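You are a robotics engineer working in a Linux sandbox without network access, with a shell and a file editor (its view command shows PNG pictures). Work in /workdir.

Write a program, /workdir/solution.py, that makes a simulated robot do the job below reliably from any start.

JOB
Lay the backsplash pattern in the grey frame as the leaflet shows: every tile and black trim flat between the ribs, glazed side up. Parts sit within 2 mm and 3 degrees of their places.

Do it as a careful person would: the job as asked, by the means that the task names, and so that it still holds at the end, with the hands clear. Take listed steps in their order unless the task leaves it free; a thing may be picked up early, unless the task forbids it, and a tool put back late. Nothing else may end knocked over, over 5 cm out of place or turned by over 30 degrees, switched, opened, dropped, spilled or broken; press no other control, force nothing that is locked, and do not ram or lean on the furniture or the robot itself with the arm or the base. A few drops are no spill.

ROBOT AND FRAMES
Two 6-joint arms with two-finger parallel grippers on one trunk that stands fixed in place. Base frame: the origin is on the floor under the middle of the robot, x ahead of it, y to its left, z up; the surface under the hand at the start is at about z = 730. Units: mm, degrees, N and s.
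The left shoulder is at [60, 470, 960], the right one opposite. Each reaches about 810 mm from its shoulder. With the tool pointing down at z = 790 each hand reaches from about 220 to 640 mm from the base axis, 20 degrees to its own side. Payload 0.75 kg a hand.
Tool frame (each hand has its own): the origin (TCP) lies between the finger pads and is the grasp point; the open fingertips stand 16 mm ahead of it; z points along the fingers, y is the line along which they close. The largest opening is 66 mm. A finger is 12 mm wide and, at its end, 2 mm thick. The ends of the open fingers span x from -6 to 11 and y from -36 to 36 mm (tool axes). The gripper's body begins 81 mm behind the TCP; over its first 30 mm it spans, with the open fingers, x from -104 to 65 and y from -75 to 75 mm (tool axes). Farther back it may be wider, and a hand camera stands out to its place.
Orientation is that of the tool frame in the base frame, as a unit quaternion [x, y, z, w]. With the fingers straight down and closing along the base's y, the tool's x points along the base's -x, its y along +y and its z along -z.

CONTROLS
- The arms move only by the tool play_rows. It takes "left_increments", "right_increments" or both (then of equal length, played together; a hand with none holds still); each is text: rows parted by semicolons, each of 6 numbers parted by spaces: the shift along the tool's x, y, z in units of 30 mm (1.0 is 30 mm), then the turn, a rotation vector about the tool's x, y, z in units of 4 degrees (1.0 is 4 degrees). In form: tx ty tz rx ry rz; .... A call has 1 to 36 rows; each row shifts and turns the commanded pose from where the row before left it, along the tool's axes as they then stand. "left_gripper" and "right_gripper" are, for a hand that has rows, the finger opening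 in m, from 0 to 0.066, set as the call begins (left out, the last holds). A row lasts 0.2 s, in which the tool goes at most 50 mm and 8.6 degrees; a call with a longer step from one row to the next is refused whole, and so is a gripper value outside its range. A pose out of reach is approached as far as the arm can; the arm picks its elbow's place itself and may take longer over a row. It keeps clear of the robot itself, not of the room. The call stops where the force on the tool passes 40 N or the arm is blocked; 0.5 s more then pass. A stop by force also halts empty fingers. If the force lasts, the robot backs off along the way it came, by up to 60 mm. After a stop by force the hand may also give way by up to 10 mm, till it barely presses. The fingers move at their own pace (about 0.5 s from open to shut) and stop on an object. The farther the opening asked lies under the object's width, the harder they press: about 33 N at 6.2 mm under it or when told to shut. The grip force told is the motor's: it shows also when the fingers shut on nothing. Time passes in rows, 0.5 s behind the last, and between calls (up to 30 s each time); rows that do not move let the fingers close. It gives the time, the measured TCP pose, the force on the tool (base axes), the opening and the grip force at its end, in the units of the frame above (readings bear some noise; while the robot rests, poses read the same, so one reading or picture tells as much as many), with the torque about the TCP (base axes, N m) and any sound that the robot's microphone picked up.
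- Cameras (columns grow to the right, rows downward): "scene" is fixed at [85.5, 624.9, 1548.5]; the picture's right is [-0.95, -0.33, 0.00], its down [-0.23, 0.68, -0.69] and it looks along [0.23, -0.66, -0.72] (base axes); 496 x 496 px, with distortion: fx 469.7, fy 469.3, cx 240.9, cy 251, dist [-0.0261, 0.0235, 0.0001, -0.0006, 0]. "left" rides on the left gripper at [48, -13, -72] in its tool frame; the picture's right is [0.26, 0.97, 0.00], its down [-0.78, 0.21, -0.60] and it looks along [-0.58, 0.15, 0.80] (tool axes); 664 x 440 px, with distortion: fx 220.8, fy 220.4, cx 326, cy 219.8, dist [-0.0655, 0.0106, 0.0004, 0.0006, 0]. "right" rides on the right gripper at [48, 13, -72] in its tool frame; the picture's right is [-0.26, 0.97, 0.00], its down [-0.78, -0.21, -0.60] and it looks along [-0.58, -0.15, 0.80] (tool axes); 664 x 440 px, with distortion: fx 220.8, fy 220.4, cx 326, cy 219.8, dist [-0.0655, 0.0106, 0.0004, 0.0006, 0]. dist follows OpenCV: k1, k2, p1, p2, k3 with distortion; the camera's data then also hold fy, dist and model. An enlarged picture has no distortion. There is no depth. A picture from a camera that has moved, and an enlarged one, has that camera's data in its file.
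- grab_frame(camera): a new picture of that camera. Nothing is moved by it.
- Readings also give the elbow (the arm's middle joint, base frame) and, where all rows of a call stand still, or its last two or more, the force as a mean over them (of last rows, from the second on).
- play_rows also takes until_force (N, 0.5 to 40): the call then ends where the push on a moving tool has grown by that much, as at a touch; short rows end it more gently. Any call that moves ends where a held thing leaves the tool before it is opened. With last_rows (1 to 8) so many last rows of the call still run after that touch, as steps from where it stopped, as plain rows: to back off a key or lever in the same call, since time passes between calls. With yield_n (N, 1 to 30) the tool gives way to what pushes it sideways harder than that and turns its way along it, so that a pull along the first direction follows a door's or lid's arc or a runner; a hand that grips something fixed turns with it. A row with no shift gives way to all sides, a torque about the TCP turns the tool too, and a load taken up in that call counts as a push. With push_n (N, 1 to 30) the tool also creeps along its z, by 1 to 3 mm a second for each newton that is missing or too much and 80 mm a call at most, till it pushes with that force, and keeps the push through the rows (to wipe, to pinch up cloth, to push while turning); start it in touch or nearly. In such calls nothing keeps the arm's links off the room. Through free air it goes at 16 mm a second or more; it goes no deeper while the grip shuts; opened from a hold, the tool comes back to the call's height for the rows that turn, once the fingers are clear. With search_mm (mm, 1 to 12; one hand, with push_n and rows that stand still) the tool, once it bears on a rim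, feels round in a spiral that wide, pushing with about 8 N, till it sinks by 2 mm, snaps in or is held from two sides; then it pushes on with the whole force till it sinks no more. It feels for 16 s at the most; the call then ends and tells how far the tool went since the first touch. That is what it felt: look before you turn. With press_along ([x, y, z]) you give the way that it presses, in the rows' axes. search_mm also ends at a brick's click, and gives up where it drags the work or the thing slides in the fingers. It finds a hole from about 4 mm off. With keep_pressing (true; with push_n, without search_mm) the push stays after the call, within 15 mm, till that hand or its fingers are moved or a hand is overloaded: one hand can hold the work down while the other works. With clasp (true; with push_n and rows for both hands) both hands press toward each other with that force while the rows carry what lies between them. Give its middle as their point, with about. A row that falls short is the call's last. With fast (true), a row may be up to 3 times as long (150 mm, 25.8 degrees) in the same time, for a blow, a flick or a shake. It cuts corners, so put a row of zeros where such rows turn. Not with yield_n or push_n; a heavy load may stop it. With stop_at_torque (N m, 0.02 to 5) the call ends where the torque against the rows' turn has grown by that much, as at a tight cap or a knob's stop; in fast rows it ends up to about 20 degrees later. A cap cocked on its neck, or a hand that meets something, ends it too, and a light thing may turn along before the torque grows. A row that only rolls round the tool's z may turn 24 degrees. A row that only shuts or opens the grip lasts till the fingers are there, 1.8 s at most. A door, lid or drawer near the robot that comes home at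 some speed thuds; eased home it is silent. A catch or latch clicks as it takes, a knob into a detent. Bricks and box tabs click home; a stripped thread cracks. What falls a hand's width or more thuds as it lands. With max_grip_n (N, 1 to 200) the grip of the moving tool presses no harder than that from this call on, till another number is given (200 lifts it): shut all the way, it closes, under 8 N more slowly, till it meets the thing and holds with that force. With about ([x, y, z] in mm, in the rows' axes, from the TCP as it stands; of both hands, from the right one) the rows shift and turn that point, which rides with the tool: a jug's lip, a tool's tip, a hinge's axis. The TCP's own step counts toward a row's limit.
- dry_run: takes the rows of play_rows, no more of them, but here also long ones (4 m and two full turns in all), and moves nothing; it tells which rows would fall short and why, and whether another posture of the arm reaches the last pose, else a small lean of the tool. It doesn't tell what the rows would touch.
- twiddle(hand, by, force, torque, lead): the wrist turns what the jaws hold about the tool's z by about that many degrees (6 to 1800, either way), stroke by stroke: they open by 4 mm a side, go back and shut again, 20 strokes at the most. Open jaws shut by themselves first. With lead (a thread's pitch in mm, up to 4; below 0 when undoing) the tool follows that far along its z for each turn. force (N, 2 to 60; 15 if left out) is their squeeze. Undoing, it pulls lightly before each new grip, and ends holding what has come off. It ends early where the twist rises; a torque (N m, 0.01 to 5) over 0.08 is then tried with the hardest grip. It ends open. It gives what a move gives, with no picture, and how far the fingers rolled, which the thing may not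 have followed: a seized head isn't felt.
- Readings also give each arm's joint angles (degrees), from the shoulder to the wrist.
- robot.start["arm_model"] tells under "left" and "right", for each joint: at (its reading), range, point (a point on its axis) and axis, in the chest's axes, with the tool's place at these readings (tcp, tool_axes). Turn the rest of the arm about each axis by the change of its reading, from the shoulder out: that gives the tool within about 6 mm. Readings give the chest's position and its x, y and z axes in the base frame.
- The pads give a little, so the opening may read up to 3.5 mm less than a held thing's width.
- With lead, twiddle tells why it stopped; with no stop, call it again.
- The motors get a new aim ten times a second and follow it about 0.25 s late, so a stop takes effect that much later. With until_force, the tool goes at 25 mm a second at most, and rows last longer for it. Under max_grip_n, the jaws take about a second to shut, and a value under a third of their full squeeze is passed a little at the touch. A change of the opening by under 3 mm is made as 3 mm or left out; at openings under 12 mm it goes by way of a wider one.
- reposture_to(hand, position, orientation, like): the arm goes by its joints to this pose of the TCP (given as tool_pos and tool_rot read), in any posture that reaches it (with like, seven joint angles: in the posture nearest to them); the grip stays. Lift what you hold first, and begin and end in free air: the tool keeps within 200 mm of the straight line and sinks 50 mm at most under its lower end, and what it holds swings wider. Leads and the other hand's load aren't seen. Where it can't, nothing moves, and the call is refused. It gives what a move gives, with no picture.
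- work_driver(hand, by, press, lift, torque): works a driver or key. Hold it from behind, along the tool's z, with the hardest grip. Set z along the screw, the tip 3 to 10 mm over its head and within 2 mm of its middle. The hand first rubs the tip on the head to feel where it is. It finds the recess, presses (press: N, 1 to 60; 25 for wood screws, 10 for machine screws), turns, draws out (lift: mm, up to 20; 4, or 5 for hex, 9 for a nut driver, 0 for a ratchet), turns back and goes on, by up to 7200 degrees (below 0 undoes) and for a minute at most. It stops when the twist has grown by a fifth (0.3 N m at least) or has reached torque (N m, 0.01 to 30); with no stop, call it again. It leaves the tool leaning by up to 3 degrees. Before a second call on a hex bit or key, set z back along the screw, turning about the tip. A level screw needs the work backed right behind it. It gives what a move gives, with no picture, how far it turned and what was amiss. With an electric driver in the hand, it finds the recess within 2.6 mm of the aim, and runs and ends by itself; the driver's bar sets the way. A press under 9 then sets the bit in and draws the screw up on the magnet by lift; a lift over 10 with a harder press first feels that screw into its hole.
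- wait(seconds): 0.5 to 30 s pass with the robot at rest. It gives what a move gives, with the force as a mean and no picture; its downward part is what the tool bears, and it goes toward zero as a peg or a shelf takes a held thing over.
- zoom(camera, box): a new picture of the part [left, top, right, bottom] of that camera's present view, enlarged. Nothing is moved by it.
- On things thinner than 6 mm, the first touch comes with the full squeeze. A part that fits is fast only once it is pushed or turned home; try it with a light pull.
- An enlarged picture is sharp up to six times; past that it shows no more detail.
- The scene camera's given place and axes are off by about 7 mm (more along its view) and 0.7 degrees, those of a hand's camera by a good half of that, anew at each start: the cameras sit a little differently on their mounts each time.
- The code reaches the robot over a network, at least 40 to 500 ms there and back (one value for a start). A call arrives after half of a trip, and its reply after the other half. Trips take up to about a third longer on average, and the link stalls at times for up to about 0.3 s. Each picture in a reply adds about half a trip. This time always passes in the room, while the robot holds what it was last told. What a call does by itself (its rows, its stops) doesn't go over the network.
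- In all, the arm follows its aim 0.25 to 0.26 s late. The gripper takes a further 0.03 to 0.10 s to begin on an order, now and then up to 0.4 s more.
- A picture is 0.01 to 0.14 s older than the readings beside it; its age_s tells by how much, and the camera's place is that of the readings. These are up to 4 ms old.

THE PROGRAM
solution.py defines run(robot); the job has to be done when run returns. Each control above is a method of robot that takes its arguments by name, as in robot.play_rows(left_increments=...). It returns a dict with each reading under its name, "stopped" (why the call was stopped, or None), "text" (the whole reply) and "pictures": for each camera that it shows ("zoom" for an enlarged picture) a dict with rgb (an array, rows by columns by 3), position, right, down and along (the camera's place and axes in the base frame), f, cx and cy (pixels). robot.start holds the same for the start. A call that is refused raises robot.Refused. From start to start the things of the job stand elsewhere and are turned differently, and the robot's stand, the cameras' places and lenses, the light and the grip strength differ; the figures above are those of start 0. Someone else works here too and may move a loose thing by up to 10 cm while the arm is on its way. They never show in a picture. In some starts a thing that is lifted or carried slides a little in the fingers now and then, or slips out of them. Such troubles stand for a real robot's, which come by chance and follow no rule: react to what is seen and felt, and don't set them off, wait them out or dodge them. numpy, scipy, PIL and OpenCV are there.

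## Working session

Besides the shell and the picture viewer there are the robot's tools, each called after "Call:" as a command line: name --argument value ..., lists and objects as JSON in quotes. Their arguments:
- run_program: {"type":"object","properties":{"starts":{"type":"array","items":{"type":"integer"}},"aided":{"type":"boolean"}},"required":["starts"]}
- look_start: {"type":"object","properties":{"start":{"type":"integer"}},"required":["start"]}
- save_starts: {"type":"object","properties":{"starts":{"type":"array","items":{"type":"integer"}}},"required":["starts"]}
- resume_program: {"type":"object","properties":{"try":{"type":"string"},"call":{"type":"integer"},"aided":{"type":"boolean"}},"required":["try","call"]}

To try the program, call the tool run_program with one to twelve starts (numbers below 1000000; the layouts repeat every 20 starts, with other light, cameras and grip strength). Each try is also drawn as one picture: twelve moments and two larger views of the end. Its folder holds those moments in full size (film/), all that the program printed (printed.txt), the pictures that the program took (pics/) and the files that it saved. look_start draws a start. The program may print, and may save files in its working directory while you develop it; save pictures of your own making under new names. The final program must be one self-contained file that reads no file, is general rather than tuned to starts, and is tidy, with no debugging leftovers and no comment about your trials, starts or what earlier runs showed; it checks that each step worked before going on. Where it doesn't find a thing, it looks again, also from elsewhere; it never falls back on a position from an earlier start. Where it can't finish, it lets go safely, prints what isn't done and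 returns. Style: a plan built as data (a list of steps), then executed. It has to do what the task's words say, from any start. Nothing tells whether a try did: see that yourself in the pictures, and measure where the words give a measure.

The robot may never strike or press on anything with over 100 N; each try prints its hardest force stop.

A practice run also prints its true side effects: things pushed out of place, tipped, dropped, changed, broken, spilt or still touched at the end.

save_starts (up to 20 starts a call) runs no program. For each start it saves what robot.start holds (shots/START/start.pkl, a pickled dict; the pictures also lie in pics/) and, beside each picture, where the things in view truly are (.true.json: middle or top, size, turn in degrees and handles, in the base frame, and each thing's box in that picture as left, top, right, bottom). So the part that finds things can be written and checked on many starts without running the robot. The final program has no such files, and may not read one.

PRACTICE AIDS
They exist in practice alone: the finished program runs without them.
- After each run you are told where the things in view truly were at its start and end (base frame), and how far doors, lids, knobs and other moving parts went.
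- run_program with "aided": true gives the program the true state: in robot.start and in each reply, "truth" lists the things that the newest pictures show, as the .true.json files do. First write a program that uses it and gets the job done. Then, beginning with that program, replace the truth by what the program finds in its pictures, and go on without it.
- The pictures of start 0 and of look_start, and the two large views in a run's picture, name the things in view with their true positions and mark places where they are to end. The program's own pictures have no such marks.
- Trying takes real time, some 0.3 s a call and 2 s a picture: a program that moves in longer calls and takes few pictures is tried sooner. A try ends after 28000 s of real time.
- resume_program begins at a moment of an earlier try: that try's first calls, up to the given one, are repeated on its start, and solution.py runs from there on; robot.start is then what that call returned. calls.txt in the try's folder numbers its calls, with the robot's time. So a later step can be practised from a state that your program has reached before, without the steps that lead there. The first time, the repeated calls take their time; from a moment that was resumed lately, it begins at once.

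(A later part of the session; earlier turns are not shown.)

```bash
cd /workdir/dev; python3 dig.py 042 2>&1 | tail -120
```

```text
== 042_start2071 ['calls 1090 real s 2164 robot s 1755.6'] ['checkpoint 17 call 1088']
   white square r1c5 lay:r@33 <drop> lay:r@59
   blue square r1c6 lay:r@79 SLIP! <slip> lay:r@104
   blue square r1c3 put_down:r@153 lay:l@169 <drop> shove:l@196
   blue square r1c1 put_down:r@254 <drop> put_down:r@281 SLIP! <slip> put_down:r@304 lay:l@320
   green long r2c3 lay:l@343 SLIP! <slip> lay:l@364
   yellow square r3c2 put_down:r@408 <drop> lay:l@432
   green long r3c4 lay:l@518 SLIP! <slip> lay:l@541
   green long r2c6 put_down:l@587 <drop> lay:r@613
   far trim lay:l@658 <drop> lay:l@682 shove:l@708
   left trim put_down:r@720 <drop> put_down:r@747 SLIP! <slip> put_down:r@770 lay:l@784 shove:l@811
   right trim lay:r@821 <drop> stand_up:r@850 <the fingers did not get hold of the part> stand_up:r@869 lay:r@897 shove:r@926
   near trim lay:l@936 <drop> stand_up:l@963 lay:r@991 shove:r@1017
== 042_start2072 ['calls 1029 real s 1985 robot s 1587.0'] ['checkpoint 17 call 1027']
   blue square r1c6 lay:r@179 SLIP! <slip> lay:r@201
   white long r2c1 lay:l@254 SLIP! <slip> lay:l@281
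   green long r3c1 lay:l@329 SLIP! <slip> lay:l@353
   white long r2c4 lay:l@393 <drop> lay:l@417
   green long r3c4 put_down:l@444 <drop> put_down:l@470 lay:r@490
   yellow square r3c5 lay:r@520 SLIP! <slip> lay:r@541
   green long r2c6 put_down:l@566 SLIP! <slip> put_down:l@596 lay:r@610
   far trim lay:r@654 lay:r@689 SLIP! <slip> lay:r@712 shove:l@742
   left trim put_down:r@757 lay:l@774 <drop> lay:l@805 shove:l@827
   near trim lay:r@874 <drop> stand_up:l@904 lay:r@935 shove:r@961
== 042_start2073 ['calls 1050 real s 2179 robot s 1725.4'] ['checkpoint 17 call 1048']
   white square r1c5 lay:r@79 shove:r@109
   blue square r1c6 lay:r@157 <drop> lay:r@184
   green long r3c4 lay:l@454 <the part is no longer where it was seen> lay:l@479 <drop> lay:l@501
   green long r2c6 put_down:l@562 <drop> put_down:l@585 lay:r@601
   far trim lay:l@647 <drop> stand_up:l@677 lay:r@703 shove:r@739
   left trim put_down:r@806 <drop> put_down:r@833 lay:l@853 shove:l@886
   right trim lay:r@896 <drop> lay:r@925 shove:r@947
== 042_start2074 ['calls 1507 real s 3424 robot s 3092.1'] ['checkpoint 14 call 642']
   green long r2c6 put_down:l@439 <drop> lay:r@466 <the fingers did not come down beside the part> lay:r@494
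   left trim put_down:r@578 <drop> lay:l@607 shove:l@632
   right trim lay:r@642 <drop> put_down:l@1274 <the fingers did not come down beside the part> <<Could not lay the right trim no part for the right trim is within reach>>
== 042_start2075 ['calls 950 real s 2082 robot s 1617.1'] ['checkpoint 17 call 948']
   far trim lay:l@494 <drop> stand_up:l@518 lay:l@546 shove:l@575
   left trim put_down:r@587 lay:l@606 <drop> stand_up:l@631 lay:l@657 shove:l@690
   right trim lay:r@700 <drop> stand_up:r@735 lay:r@761 shove:r@786
   near trim put_down:l@796 <drop> stand_up:r@824 lay:l@858 shove:l@880
== 042_start2077 ['calls 1187 real s 2163 robot s 1727.4'] ['checkpoint 17 call 1185']
   blue square r1c4 put_down:r@33 lay:l@49 <drop> lay:l@77
   white square r1c5 lay:r@99 <drop> put_down:r@124 lay:r@144
   blue square r1c1 put_down:r@271 <drop> put_down:r@296 lay:l@312
   green long r2c3 lay:l@335 SLIP! <slip> lay:l@356 <drop> lay:l@378
   yellow square r3c2 put_down:r@450 lay:l@469 SLIP! <slip> lay:l@491
   green long r3c4 lay:l@594 <drop> put_down:l@618 lay:r@632
   far trim lay:l@767 <drop> lay:l@795 shove:l@821
   left trim put_down:r@833 SLIP! <slip> clear_away:r@859 put_down:r@897 lay:l@919 shove:l@952
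   right trim stand_up:r@964 <drop> stand_up:r@989 lay:l@1017 shove:r@1051
   near trim lay:l@1062 <drop> lay:l@1091 shove:l@1119
== 042_start2078 ['calls 907 real s 1722 robot s 1348.4'] ['checkpoint 17 call 905']
   blue square r1c4 lay:r@56 <drop> lay:r@78
   white square r1c2 put_down:r@99 lay:l@117 SLIP! <slip> lay:l@147
   green long r3c1 lay:l@323 <drop> lay:l@348 SLIP! <slip> lay:l@371
   yellow square r3c5 lay:r@477 SLIP! <slip> lay:r@500
   far trim lay:r@588 <drop> shove:r@625
   left trim put_down:r@639 <drop> put_down:r@667 lay:l@683 shove:l@716
   right trim lay:r@726 <drop> lay:r@753 shove:r@777
   near trim lay:r@789 <drop> lay:r@817 shove:r@841
== 042_start2080 ['calls 940 real s 1827 robot s 1443.7'] ['checkpoint 17 call 938']
   blue square r1c4 lay:r@101 SLIP! <slip> lay:r@122
   white square r1c5 lay:r@144 SLIP! <slip> lay:r@165
   blue square r1c6 lay:r@196 <drop> shove:r@218 shove:r@230
   green long r2c3 lay:l@240 <drop> lay:r@264
   green long r3c4 put_down:l@402 SLIP! <slip> put_down:l@425 lay:r@441 SLIP! <slip> lay:r@467
   left trim lay:r@611 <drop> stand_up:r@636 lay:l@667 SLIP! <slip> lay:l@690 shove:l@712
   right trim lay:r@722 <drop> lay:r@757 shove:r@781
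   near trim put_down:r@791 <drop> put_down:r@818 lay:r@833 shove:r@867
== 042_start2083 ['calls 932 real s 2051 robot s 1743.6'] ['checkpoint 17 call 930']
   white square r1c2 put_down:r@229 <drop> put_down:r@253 lay:l@269 SLIP! <slip> lay:l@291
   far trim lay:l@608 SLIP! <slip> lay:l@635 shove:l@661
   left trim put_down:r@671 <drop> lay:l@700 shove:l@727
   right trim lay:r@737 <drop> lay:r@768 shove:r@790
   near trim put_down:r@800 <drop> lay:l@834 shove:l@860
== 042_start2084 ['calls 181 real s 454 robot s 371.8'] ['checkpoint 1 call 33']
   blue square r1c6 lay:r@76 <drop> <<Could not lay the far row of tiles no part for the blue square tile at row 1, column 6 is within rea>>
== 042_start2088 ['calls 816 real s 1717 robot s 1356.9'] ['checkpoint 17 call 814']
   far trim lay:l@451 <drop> lay:l@477 shove:l@501
   left trim put_down:r@511 <the part is no longer where it was seen> put_down:r@527 <drop> lay:l@551 shove:l@578
   right trim lay:r@588 <drop> stand_up:r@615 lay:r@643 shove:r@668
   near trim put_down:r@680 <drop> put_down:r@708 lay:l@723 shove:l@748
== 042_start2090 ['calls 1014 real s 2113 robot s 1716.8'] ['checkpoint 17 call 1012']
   blue square r1c3 put_down:r@132 <the fingers did not come down beside the part> put_down:r@152 <drop> lay:l@176
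   blue square r1c1 put_down:r@237 <the fingers did not come down beside the part> put_down:r@258 lay:l@281
   green long r3c1 lay:l@385 <drop> lay:l@410
   green long r2c6 put_down:l@530 <the part is no longer where it was seen> put_down:l@546 lay:r@562
   far trim lay:l@604 <drop> stand_up:l@630 lay:l@658 shove:l@685
   left trim put_down:r@705 lay:l@726 <drop> lay:l@756 shove:l@779
   right trim lay:r@789 <drop> lay:r@818 shove:r@844
   near trim put_down:l@854 <drop> stand_up:l@886 lay:l@921 shove:l@946
```

```bash
cd /workdir/dev; wc -l src/*; ls /workdir/runs | tail -30
```

```text
    18 src/00_head.py
    72 src/10_geom.py
    62 src/15_job.py
   225 src/20_arm.py
   279 src/30_view.py
    30 src/40_world.py
   263 src/45_parts.py
   117 src/47_frame.py
   415 src/50_plan.py
   232 src/60_cell.py
   300 src/70_hand.py
    65 src/80_run.py
  2078 total
039_start2058
039_start2059
039_start2060
039_start2067
039_start2070
040_start1000
040_start1001
040_start1002
040_start1003
040_start1004
040_start1005
040_start1006
040_start1007
040_start1008
040_start1009
040_start1010
040_start1011
041_start1008
042_start2071
042_start2072
042_start2073
042_start2074
042_start2075
042_start2077
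042_start2078
042_start2080
042_start2083
042_start2084
042_start2088
042_start2090
```

```bash
cd /workdir/dev; tail -60 ../runs/042_start2084/dbg.txt | cut -c1-220; echo ------; grep -n "" ../runs/042_start2074/dbg.txt | tail -80 | cut -c1-200
```

```text
   frame right 272 315 moved [ 0.19 -0.32  0.62 -0.01 -0.25 -0.07]
   locate square [((3.0), 84, 84, 0)] [-0.66  0.25 -1.2   0.33  0.2  -0.23]
   frame right 205 256 moved [-0.46 -0.13  0.47 -0.   -0.15 -0.06]
   locate square [((3.0), 84, 84, 0)] [ 0.42  0.42  0.17  0.   -0.09  0.11]
      found blue square 0 [625.75 -24.01 766.72  -1.74 -10.65 179.35]
   survey missing {} 20
   frame left 632 734 moved [-0.43 -0.41 -0.06  0.28 -0.09  0.07]
   locate square [((3.0), 84, 84, 0)] [-5.51 -1.91 -1.89 -6.09  0.77  0.12]
   frame right 266 313 moved [ 0.01  0.25  0.04 -0.03 -0.18 -0.01]
   locate square [((3.0), 84, 84, 0)] [-0.6   0.06  0.34 -0.57  0.43  0.11]
   frame right 205 259 moved [-0.48 -0.02 -0.13 -0.   -0.11 -0.02]
   locate square [((3.0), 84, 84, 0)] [ 0.33  0.2   0.17 -0.1  -0.16  0.15]
      found blue square 0 [625.54 -24.1  766.84  -1.72 -10.56 179.28]
   locate square [((2.98), 84, 84, 0)] [-1.94 -0.77 -0.2   0.02 -0.03 -0.3 ]
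   frame right 38 44 moved [ 0.64 -1.23 -0.18  0.08  0.02  0.03]
   locate square [((3.0), 84, 84, 0)] [-2.68 -1.67 -0.78 -0.01 -0.02 -0.04]
   frame right 160 199 moved [ 2.01  0.26 -0.24  0.08  0.33 -0.35]
   locate square [((3.0), 84, 84, 0)] [-1.53  0.85  0.56 -0.95  0.07  0.31]
      found blue square 0 [ 462.78 -234.1   753.58   -0.75   -0.74   93.23]
   locate square [((2.95), 84, 84, 0)] [-2.5  -0.19 -0.17  0.01 -0.03 -0.58]
   frame right 0 0 moved [ 0.  0.  0.  0. -0.  0.]
   locate square [((3.0), 84, 84, 0)] [-3.7  -0.41 -0.57 -0.03 -0.01 -0.03]
   frame right 26 28 moved [ 0.65 -0.67 -0.23  0.03  0.04  0.02]
   locate square [((3.0), 84, 84, 0)] [-0.29  0.28 -0.24 -0.64 -0.    0.12]
      found blue square 0 [ 383.23 -313.23  753.02   -0.47   -0.57   92.06]
   locate square [((2.97), 84, 84, 0)] [-1.37  0.64 -0.21 -0.02 -0.02  0.82]
   frame right 18 21 moved [ 0.42 -0.99 -0.72  0.03 -0.04  0.1 ]
   locate square [((3.0), 84, 84, 0)] [-2.6   1.51 -0.89  0.03 -0.04  0.02]
   frame right 179 247 moved [ 0.55 -1.94  0.42  0.38  0.14 -0.02]
   locate square [((2.94), 68, 70, 0)] [2.47 0.59 2.79 0.01 0.57 0.24]
      found blue square 0 [ 389.46 -243.65  755.69   -0.6     0.26  135.82]
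   survey missing {} 20
   frame left 629 736 moved [-0.17 -0.07  0.08  0.25 -0.11  0.05]
   locate square [((3.0), 84, 84, 0)] [ 1.21 -0.17 -0.27  0.    0.02 -0.26]
   frame right 27 30 moved [ 0.18 -0.38 -0.15  0.02 -0.07  0.08]
   locate square [((3.0), 84, 84, 0)] [ 1.15  0.34 -0.57  0.01 -0.02  0.09]
   frame right 179 268 moved [ 1.01  0.83 -0.05  0.12  0.39 -0.34]
   locate square [((3.0), 84, 84, 0)] [ 0.2  -1.88  0.3  -0.1  -0.99  0.29]
      found blue square 0 [ 464.36 -233.69  753.46   -0.06   -0.99    3.36]
   locate square [((3.0), 84, 84, 0)] [-1.09 -0.09 -0.34  0.01 -0.02  0.31]
   frame right 0 0 moved [ 0.  0.  0. -0. -0.  0.]
   locate square [((3.0), 84, 84, 0)] [-0.51 -0.56 -0.36 -0.04 -0.    0.05]
   frame right 17 19 moved [ 0.56 -0.57 -0.18  0.03  0.    0.03]
   locate square [((3.0), 84, 84, 0)] [-0.28 -0.2  -0.19 -0.73  0.    0.05]
      found blue square 0 [ 384.43 -312.83  753.11   -0.57   -0.63   92.13]
   locate square [((3.0), 84, 84, 0)] [-0.19 -0.33 -0.18  0.01 -0.   -0.03]
   frame right 18 19 moved [ 0.28 -0.81 -0.62  0.03 -0.03  0.07]
   locate square [((3.0), 84, 84, 0)] [ 0.32 -0.83 -0.66  0.03  0.02  0.07]
   frame right 196 328 moved [ 0.01 -1.25  0.5   0.44  0.22 -0.02]
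   locate square [((2.96), 68, 70, 0)] [-1.92  1.96  1.7  -0.33 -0.15  0.18]
      found blue square 0 [ 389.53 -244.78  754.85   -0.22   -0.24   45.87]
   locate square [((3.0), 84, 84, 0)] [ 4.87 -2.19  0.09  0.79 -5.13  2.05]
   frame right 285 326 moved [-0.2   0.04 -0.5  -0.09 -0.21  0.04]
   locate square [((3.0), 84, 84, 0)] [ 0.87 -0.79 -1.65 -1.83 -1.51  0.09]
   frame right 199 261 moved [-0.06 -0.37  0.02 -0.02 -0.2   0.01]
   locate square [((3.0), 84, 84, 0)] [-0.07  0.22  0.08  0.08 -0.13  0.17]
      found blue square 0 [625.77 -24.02 767.35   4.45  -6.18  89.61]
   survey missing {} 20
Could not lay the far row of tiles no part for the blue square tile at row 1, column 6 is within reach
calls 181 real s 454 robot s 371.8
------
1218:   locate short trim [((2.7), 62, 76, 0)] [ 0.   -0.05  0.    0.   -0.   -0.33]
1219:   locate short trim [((2.72), 62, 75, 0)] [-0.    0.03 -0.   -0.   -0.   -0.24]
1220:   locate short trim [((0.0), 0, 0, 1), ((0.0), 0, 0, -1)] [-0.  0.  0. -0.  0. -0.]
1221:   locate short trim [((2.94), 35, 35, 0)] [-0.02  3.94 -3.39 -0.   -0.2  -0.53]
1222:   locate short trim [((0.0), 0, 0, 1), ((0.0), 0, 0, -1)] [ 0.  0.  0.  0.  0. -0.]
1223:   locate short trim [((2.82), 70, 75, 0)] [-0.02 -2.36 -0.92  0.   -0.38  1.04]
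1224:   locate short trim [((0.89), 116, 131, 1), ((0.69), 73, 126, -1)] [-9.14  4.89  0.03  0.   -0.    1.57]
1225:   locate short trim [((2.38), 50, 90, 0)] [-0.    0.32  0.    0.    0.   -0.87]
1226:   locate short trim [((0.0), 0, 0, 1), ((0.0), 0, 0, -1)] [-0.  0.  0.  0. -0. -0.]
1227:   locate short trim [((2.27), 59, 120, 0)] [ 0.01 -1.36  0.01  0.   -0.01 -3.76]
1228:   locate short trim [((2.24), 22, 41, 0)] [ 0.16 -7.9  -0.04  0.   -0.01  7.18]
1229:   locate short trim [((2.37), 62, 114, 0)] [ 0.    0.99  0.01 -0.   -0.    0.13]
1230:   locate short trim [((0.0), 0, 0, 1), ((0.0), 0, 0, -1)] [ 0. -0.  0.  0.  0. -0.]
1231:   locate short trim [((1.78), 47, 152, 0)] [ 0.5  -5.89  0.25 -0.   -0.02 -0.84]
1232:   locate short trim [((0.93), 96, 103, 1), ((0.14), 15, 104, -1)] [-0.43  1.61  0.   -0.    0.   -1.1 ]
1233:   locate short trim [((1.6), 41, 139, 0)] [-2.99 -0.17 -2.88 -0.    0.43  1.16]
1234:   locate short trim [((0.65), 83, 148, 0)] [-0.04 -3.92 -3.07 -0.   -1.15 -0.29]
1235:   locate short trim [((0.94), 120, 128, 1), ((0.04), 5, 122, -1)] [ 1.78  6.29  0.02  0.   -0.   -1.09]
1236:   locate short trim [((1.0), 24, 152, 0)] [-0.31  0.13  1.95  0.   -0.17  0.08]
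1237:   locate short trim [((0.89), 136, 152, 1), ((0.89), 135, 152, -1)] [-2.18  0.96 -0.01 -0.   -0.01  0.27]
1238:   frame right 1141 1193 moved [-0.02  0.01  0.11  0.   -0.    0.02]
1239:   locate short trim [((0.81), 123, 152, 1), ((0.07), 11, 152, -1)] [-1.07 -0.69 -0.09  0.   -0.01 -0.43]
1240:   frame right 997 1198 moved [ 3.36 -3.38 -0.22 -0.16 -0.13 -0.46]
1241:   locate short trim [((0.91), 139, 152, 1), ((0.49), 74, 152, -1)] [ 8.39  2.65  0.35  0.    0.   -0.42]
1242:   locate short trim [((0.0), 0, 0, 1), ((0.0), 0, 0, -1)] [ 0.  0.  0. -0.  0. -0.]
1243:   locate short trim [((1.61), 38, 152, 0)] [-0.02 -2.42  0.12 -0.    0.03  1.45]
1244:   locate short trim [((0.89), 136, 152, 1), ((0.89), 136, 152, -1)] [ 1.69  1.04  0.14  0.   -0.03  0.35]
1245:   frame right 1130 1184 moved [ 0.17  0.08 -0.08 -0.06  0.   -0.  ]
1246:   locate short trim [((0.82), 125, 152, 1), ((0.47), 72, 152, -1)] [-0.43 -0.75 -0.1   0.   -0.02 -0.35]
1247:   frame right 972 1185 moved [ 2.81 -3.24 -0.   -0.12 -0.11 -0.4 ]
1248:   locate short trim [((0.9), 137, 152, 1), ((0.49), 74, 152, -1)] [ 8.93  3.11  0.19  0.    0.   -0.3 ]
1249:   locate short trim [((2.03), 53, 140, 0)] [-0.87  0.33 -1.83  0.    0.53  2.37]
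1250:   locate short trim [((0.66), 61, 148, 0)] [ 0.01 -3.67 -2.26  0.    0.01 -0.27]
1251:   locate short trim [((0.97), 140, 152, 1), ((0.19), 29, 152, -1)] [ 0.35  5.45  0.06  0.   -0.    0.33]
1252:   frame right 1143 1192 moved [-0.03  0.02  0.06  0.01  0.03  0.03]
1253:   locate short trim [((0.8), 122, 152, 1), ((0.03), 4, 152, -1)] [ 1.95 -2.66 -0.11  0.   -0.02 -0.53]
1254:   frame right 971 1178 moved [ 3.01 -3.19  0.29 -0.1  -0.15 -0.44]
1255:   locate short trim [((0.88), 134, 152, 1), ((0.48), 73, 152, -1)] [ 5.71  1.57  0.26  0.    0.02 -0.44]
1256:   locate short trim [((1.11), 21, 152, 0)] [-0.24 -0.42  1.06 -0.   -0.22  1.46]
1257:   locate short trim [((0.91), 138, 152, 1), ((0.95), 145, 152, -1)] [-0.74 -1.82 -0.13  0.    0.    0.22]
1258:   frame right 1123 1174 moved [-0.16 -0.12  0.13 -0.02 -0.01  0.01]
1259:   locate short trim [((0.83), 126, 152, 1), ((0.02), 3, 152, -1)] [-1.42  3.15 -0.08  0.   -0.01 -0.41]
1260:   frame right 975 1190 moved [ 3.34 -3.27 -0.25 -0.14 -0.1  -0.48]
1261:   locate short trim [((0.91), 138, 152, 1), ((0.48), 73, 152, -1)] [-0.18  7.14  0.13  0.01  0.   -0.3 ]
1262:   locate short trim [((1.38), 6, 152, 0)] [ 0.8   3.73  1.    0.    0.27 -2.4 ]
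1263:   locate short trim [((1.25), 6, 152, 0)] [11.63  0.91  0.01 -0.    0.    0.95]
1264:   locate short trim [((0.89), 135, 152, 1), ((0.96), 146, 152, -1)] [-0.25 -1.74 -0.21  0.    0.01  0.08]
1265:   frame right 1134 1185 moved [-0.14  0.05  0.22 -0.03  0.01  0.01]
1266:   locate short trim [((0.88), 126, 152, 1), ((0.28), 42, 152, -1)] [-2.05  3.41 -0.07  0.   -0.02 -0.4 ]
1267:   frame right 953 1167 moved [ 3.26 -3.38 -0.59 -0.14 -0.14 -0.46]
1268:   locate short trim [((0.91), 138, 152, 1), ((0.49), 74, 152, -1)] [-0.24  6.83  0.32  0.    0.02 -0.25]
1269:   locate short trim [((0.89), 33, 152, 0)] [-1.29  8.09 -1.59  0.    0.2   2.37]
1270:   locate short trim [((0.98), 149, 152, 1), ((0.96), 146, 152, -1)] [ 2.12  2.09  0.24  0.   -0.04  0.51]
1271:   frame right 1152 1202 moved [ 0.12  0.17 -0.07 -0.01  0.01 -0.03]
1272:   locate short trim [((0.76), 115, 152, 1), ((0.03), 4, 152, -1)] [-1.   -1.07 -0.1   0.   -0.02 -0.23]
1273:   frame right 965 1177 moved [ 3.26 -3.32 -0.39 -0.16 -0.14 -0.49]
1274:   locate short trim [((0.92), 140, 152, 1), ((0.49), 74, 152, -1)] [ 0.76  2.21  0.18  0.    0.01 -0.24]
1275:   locate short trim [((2.14), 42, 87, 0)] [-0.    0.59 -0.14  0.   -0.03 -0.17]
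1276:   locate short trim [((1.53), 50, 90, 1), ((0.66), 1, 88, -1)] [ 0.01  6.36  0.04  0.   -0.    3.42]
1277:   locate short trim [((0.21), 32, 152, 1), ((1.06), 141, 152, -1)] [-0.01 -7.03  0.17 -0.    0.01  1.33]
1278:   locate short trim [((1.22), 60, 152, 0)] [ 0.16 -1.65  0.58 -0.   -1.04 -5.66]
1279:   locate short trim [((1.61), 92, 93, 1), ((0.96), 23, 90, -1)] [34.72  4.37  0.03  0.    0.   -2.25]
1280:   locate short trim [((2.36), 42, 70, 0)] [-0.01  0.13 -1.48  0.    2.59  1.29]
1281:   locate short trim [((0.7), 26, 152, 0)] [ 2.78  8.7  -0.02  0.   -0.    0.84]
1282:   locate short trim [((0.2), 31, 152, 1), ((1.14), 140, 152, -1)] [ 1.23 -7.86  0.21 -0.    0.02  1.51]
1283:   locate short trim [((1.93), 44, 127, 0)] [-0.21 -2.76 -0.36  0.   -0.06  1.42]
1284:   locate short trim [((1.35), 104, 108, 1), ((0.2), 4, 118, -1)] [-16.72   5.6    0.04   0.    -0.     2.71]
1285:   locate short trim [((1.98), 0, 0, 0)] [ 0. -0.  0. -0.  0.  0.]
1286:   locate short trim [((0.27), 4, 116, 1), ((1.13), 75, 118, -1)] [-0.1  -9.22  0.09 -0.    0.    2.8 ]
1287:   locate short trim [((2.3), 25, 49, 0)] [  0.82 -12.16  -0.06   0.     0.01 -12.33]
1288:   locate short trim [((0.12), 19, 152, 1), ((1.02), 148, 152, -1)] [  0.64 -10.71   0.26   0.     0.01   1.99]
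1289:   frame right 1138 1187 moved [-0.09 -0.01 -0.26 -0.01  0.04  0.01]
1290:   locate short trim [((0.04), 6, 152, 1), ((0.61), 93, 152, -1)] [ 1.5   6.06 -0.12 -0.    0.   -0.27]
1291:   frame right 955 1168 moved [ 3.02 -3.35 -0.04 -0.09 -0.24 -0.39]
1292:   locate short trim [((0.48), 73, 152, 1), ((0.89), 135, 152, -1)] [-8.07  2.47  0.3  -0.   -0.   -0.06]
1293:   locate short trim [((2.04), 48, 104, 0)] [ 0.    0.06  0.01  0.    0.15 -1.9 ]
1294:   locate short trim [((0.01), 2, 135, 1), ((1.02), 150, 151, -1)] [ -2.75 -10.12   0.16   0.     0.01   1.38]
1295:   survey missing {('black', 'short trim'): 1} 19
1296:Could not lay the right trim no part for the right trim is within reach
1297:calls 1507 real s 3424 robot s 3092.1
```

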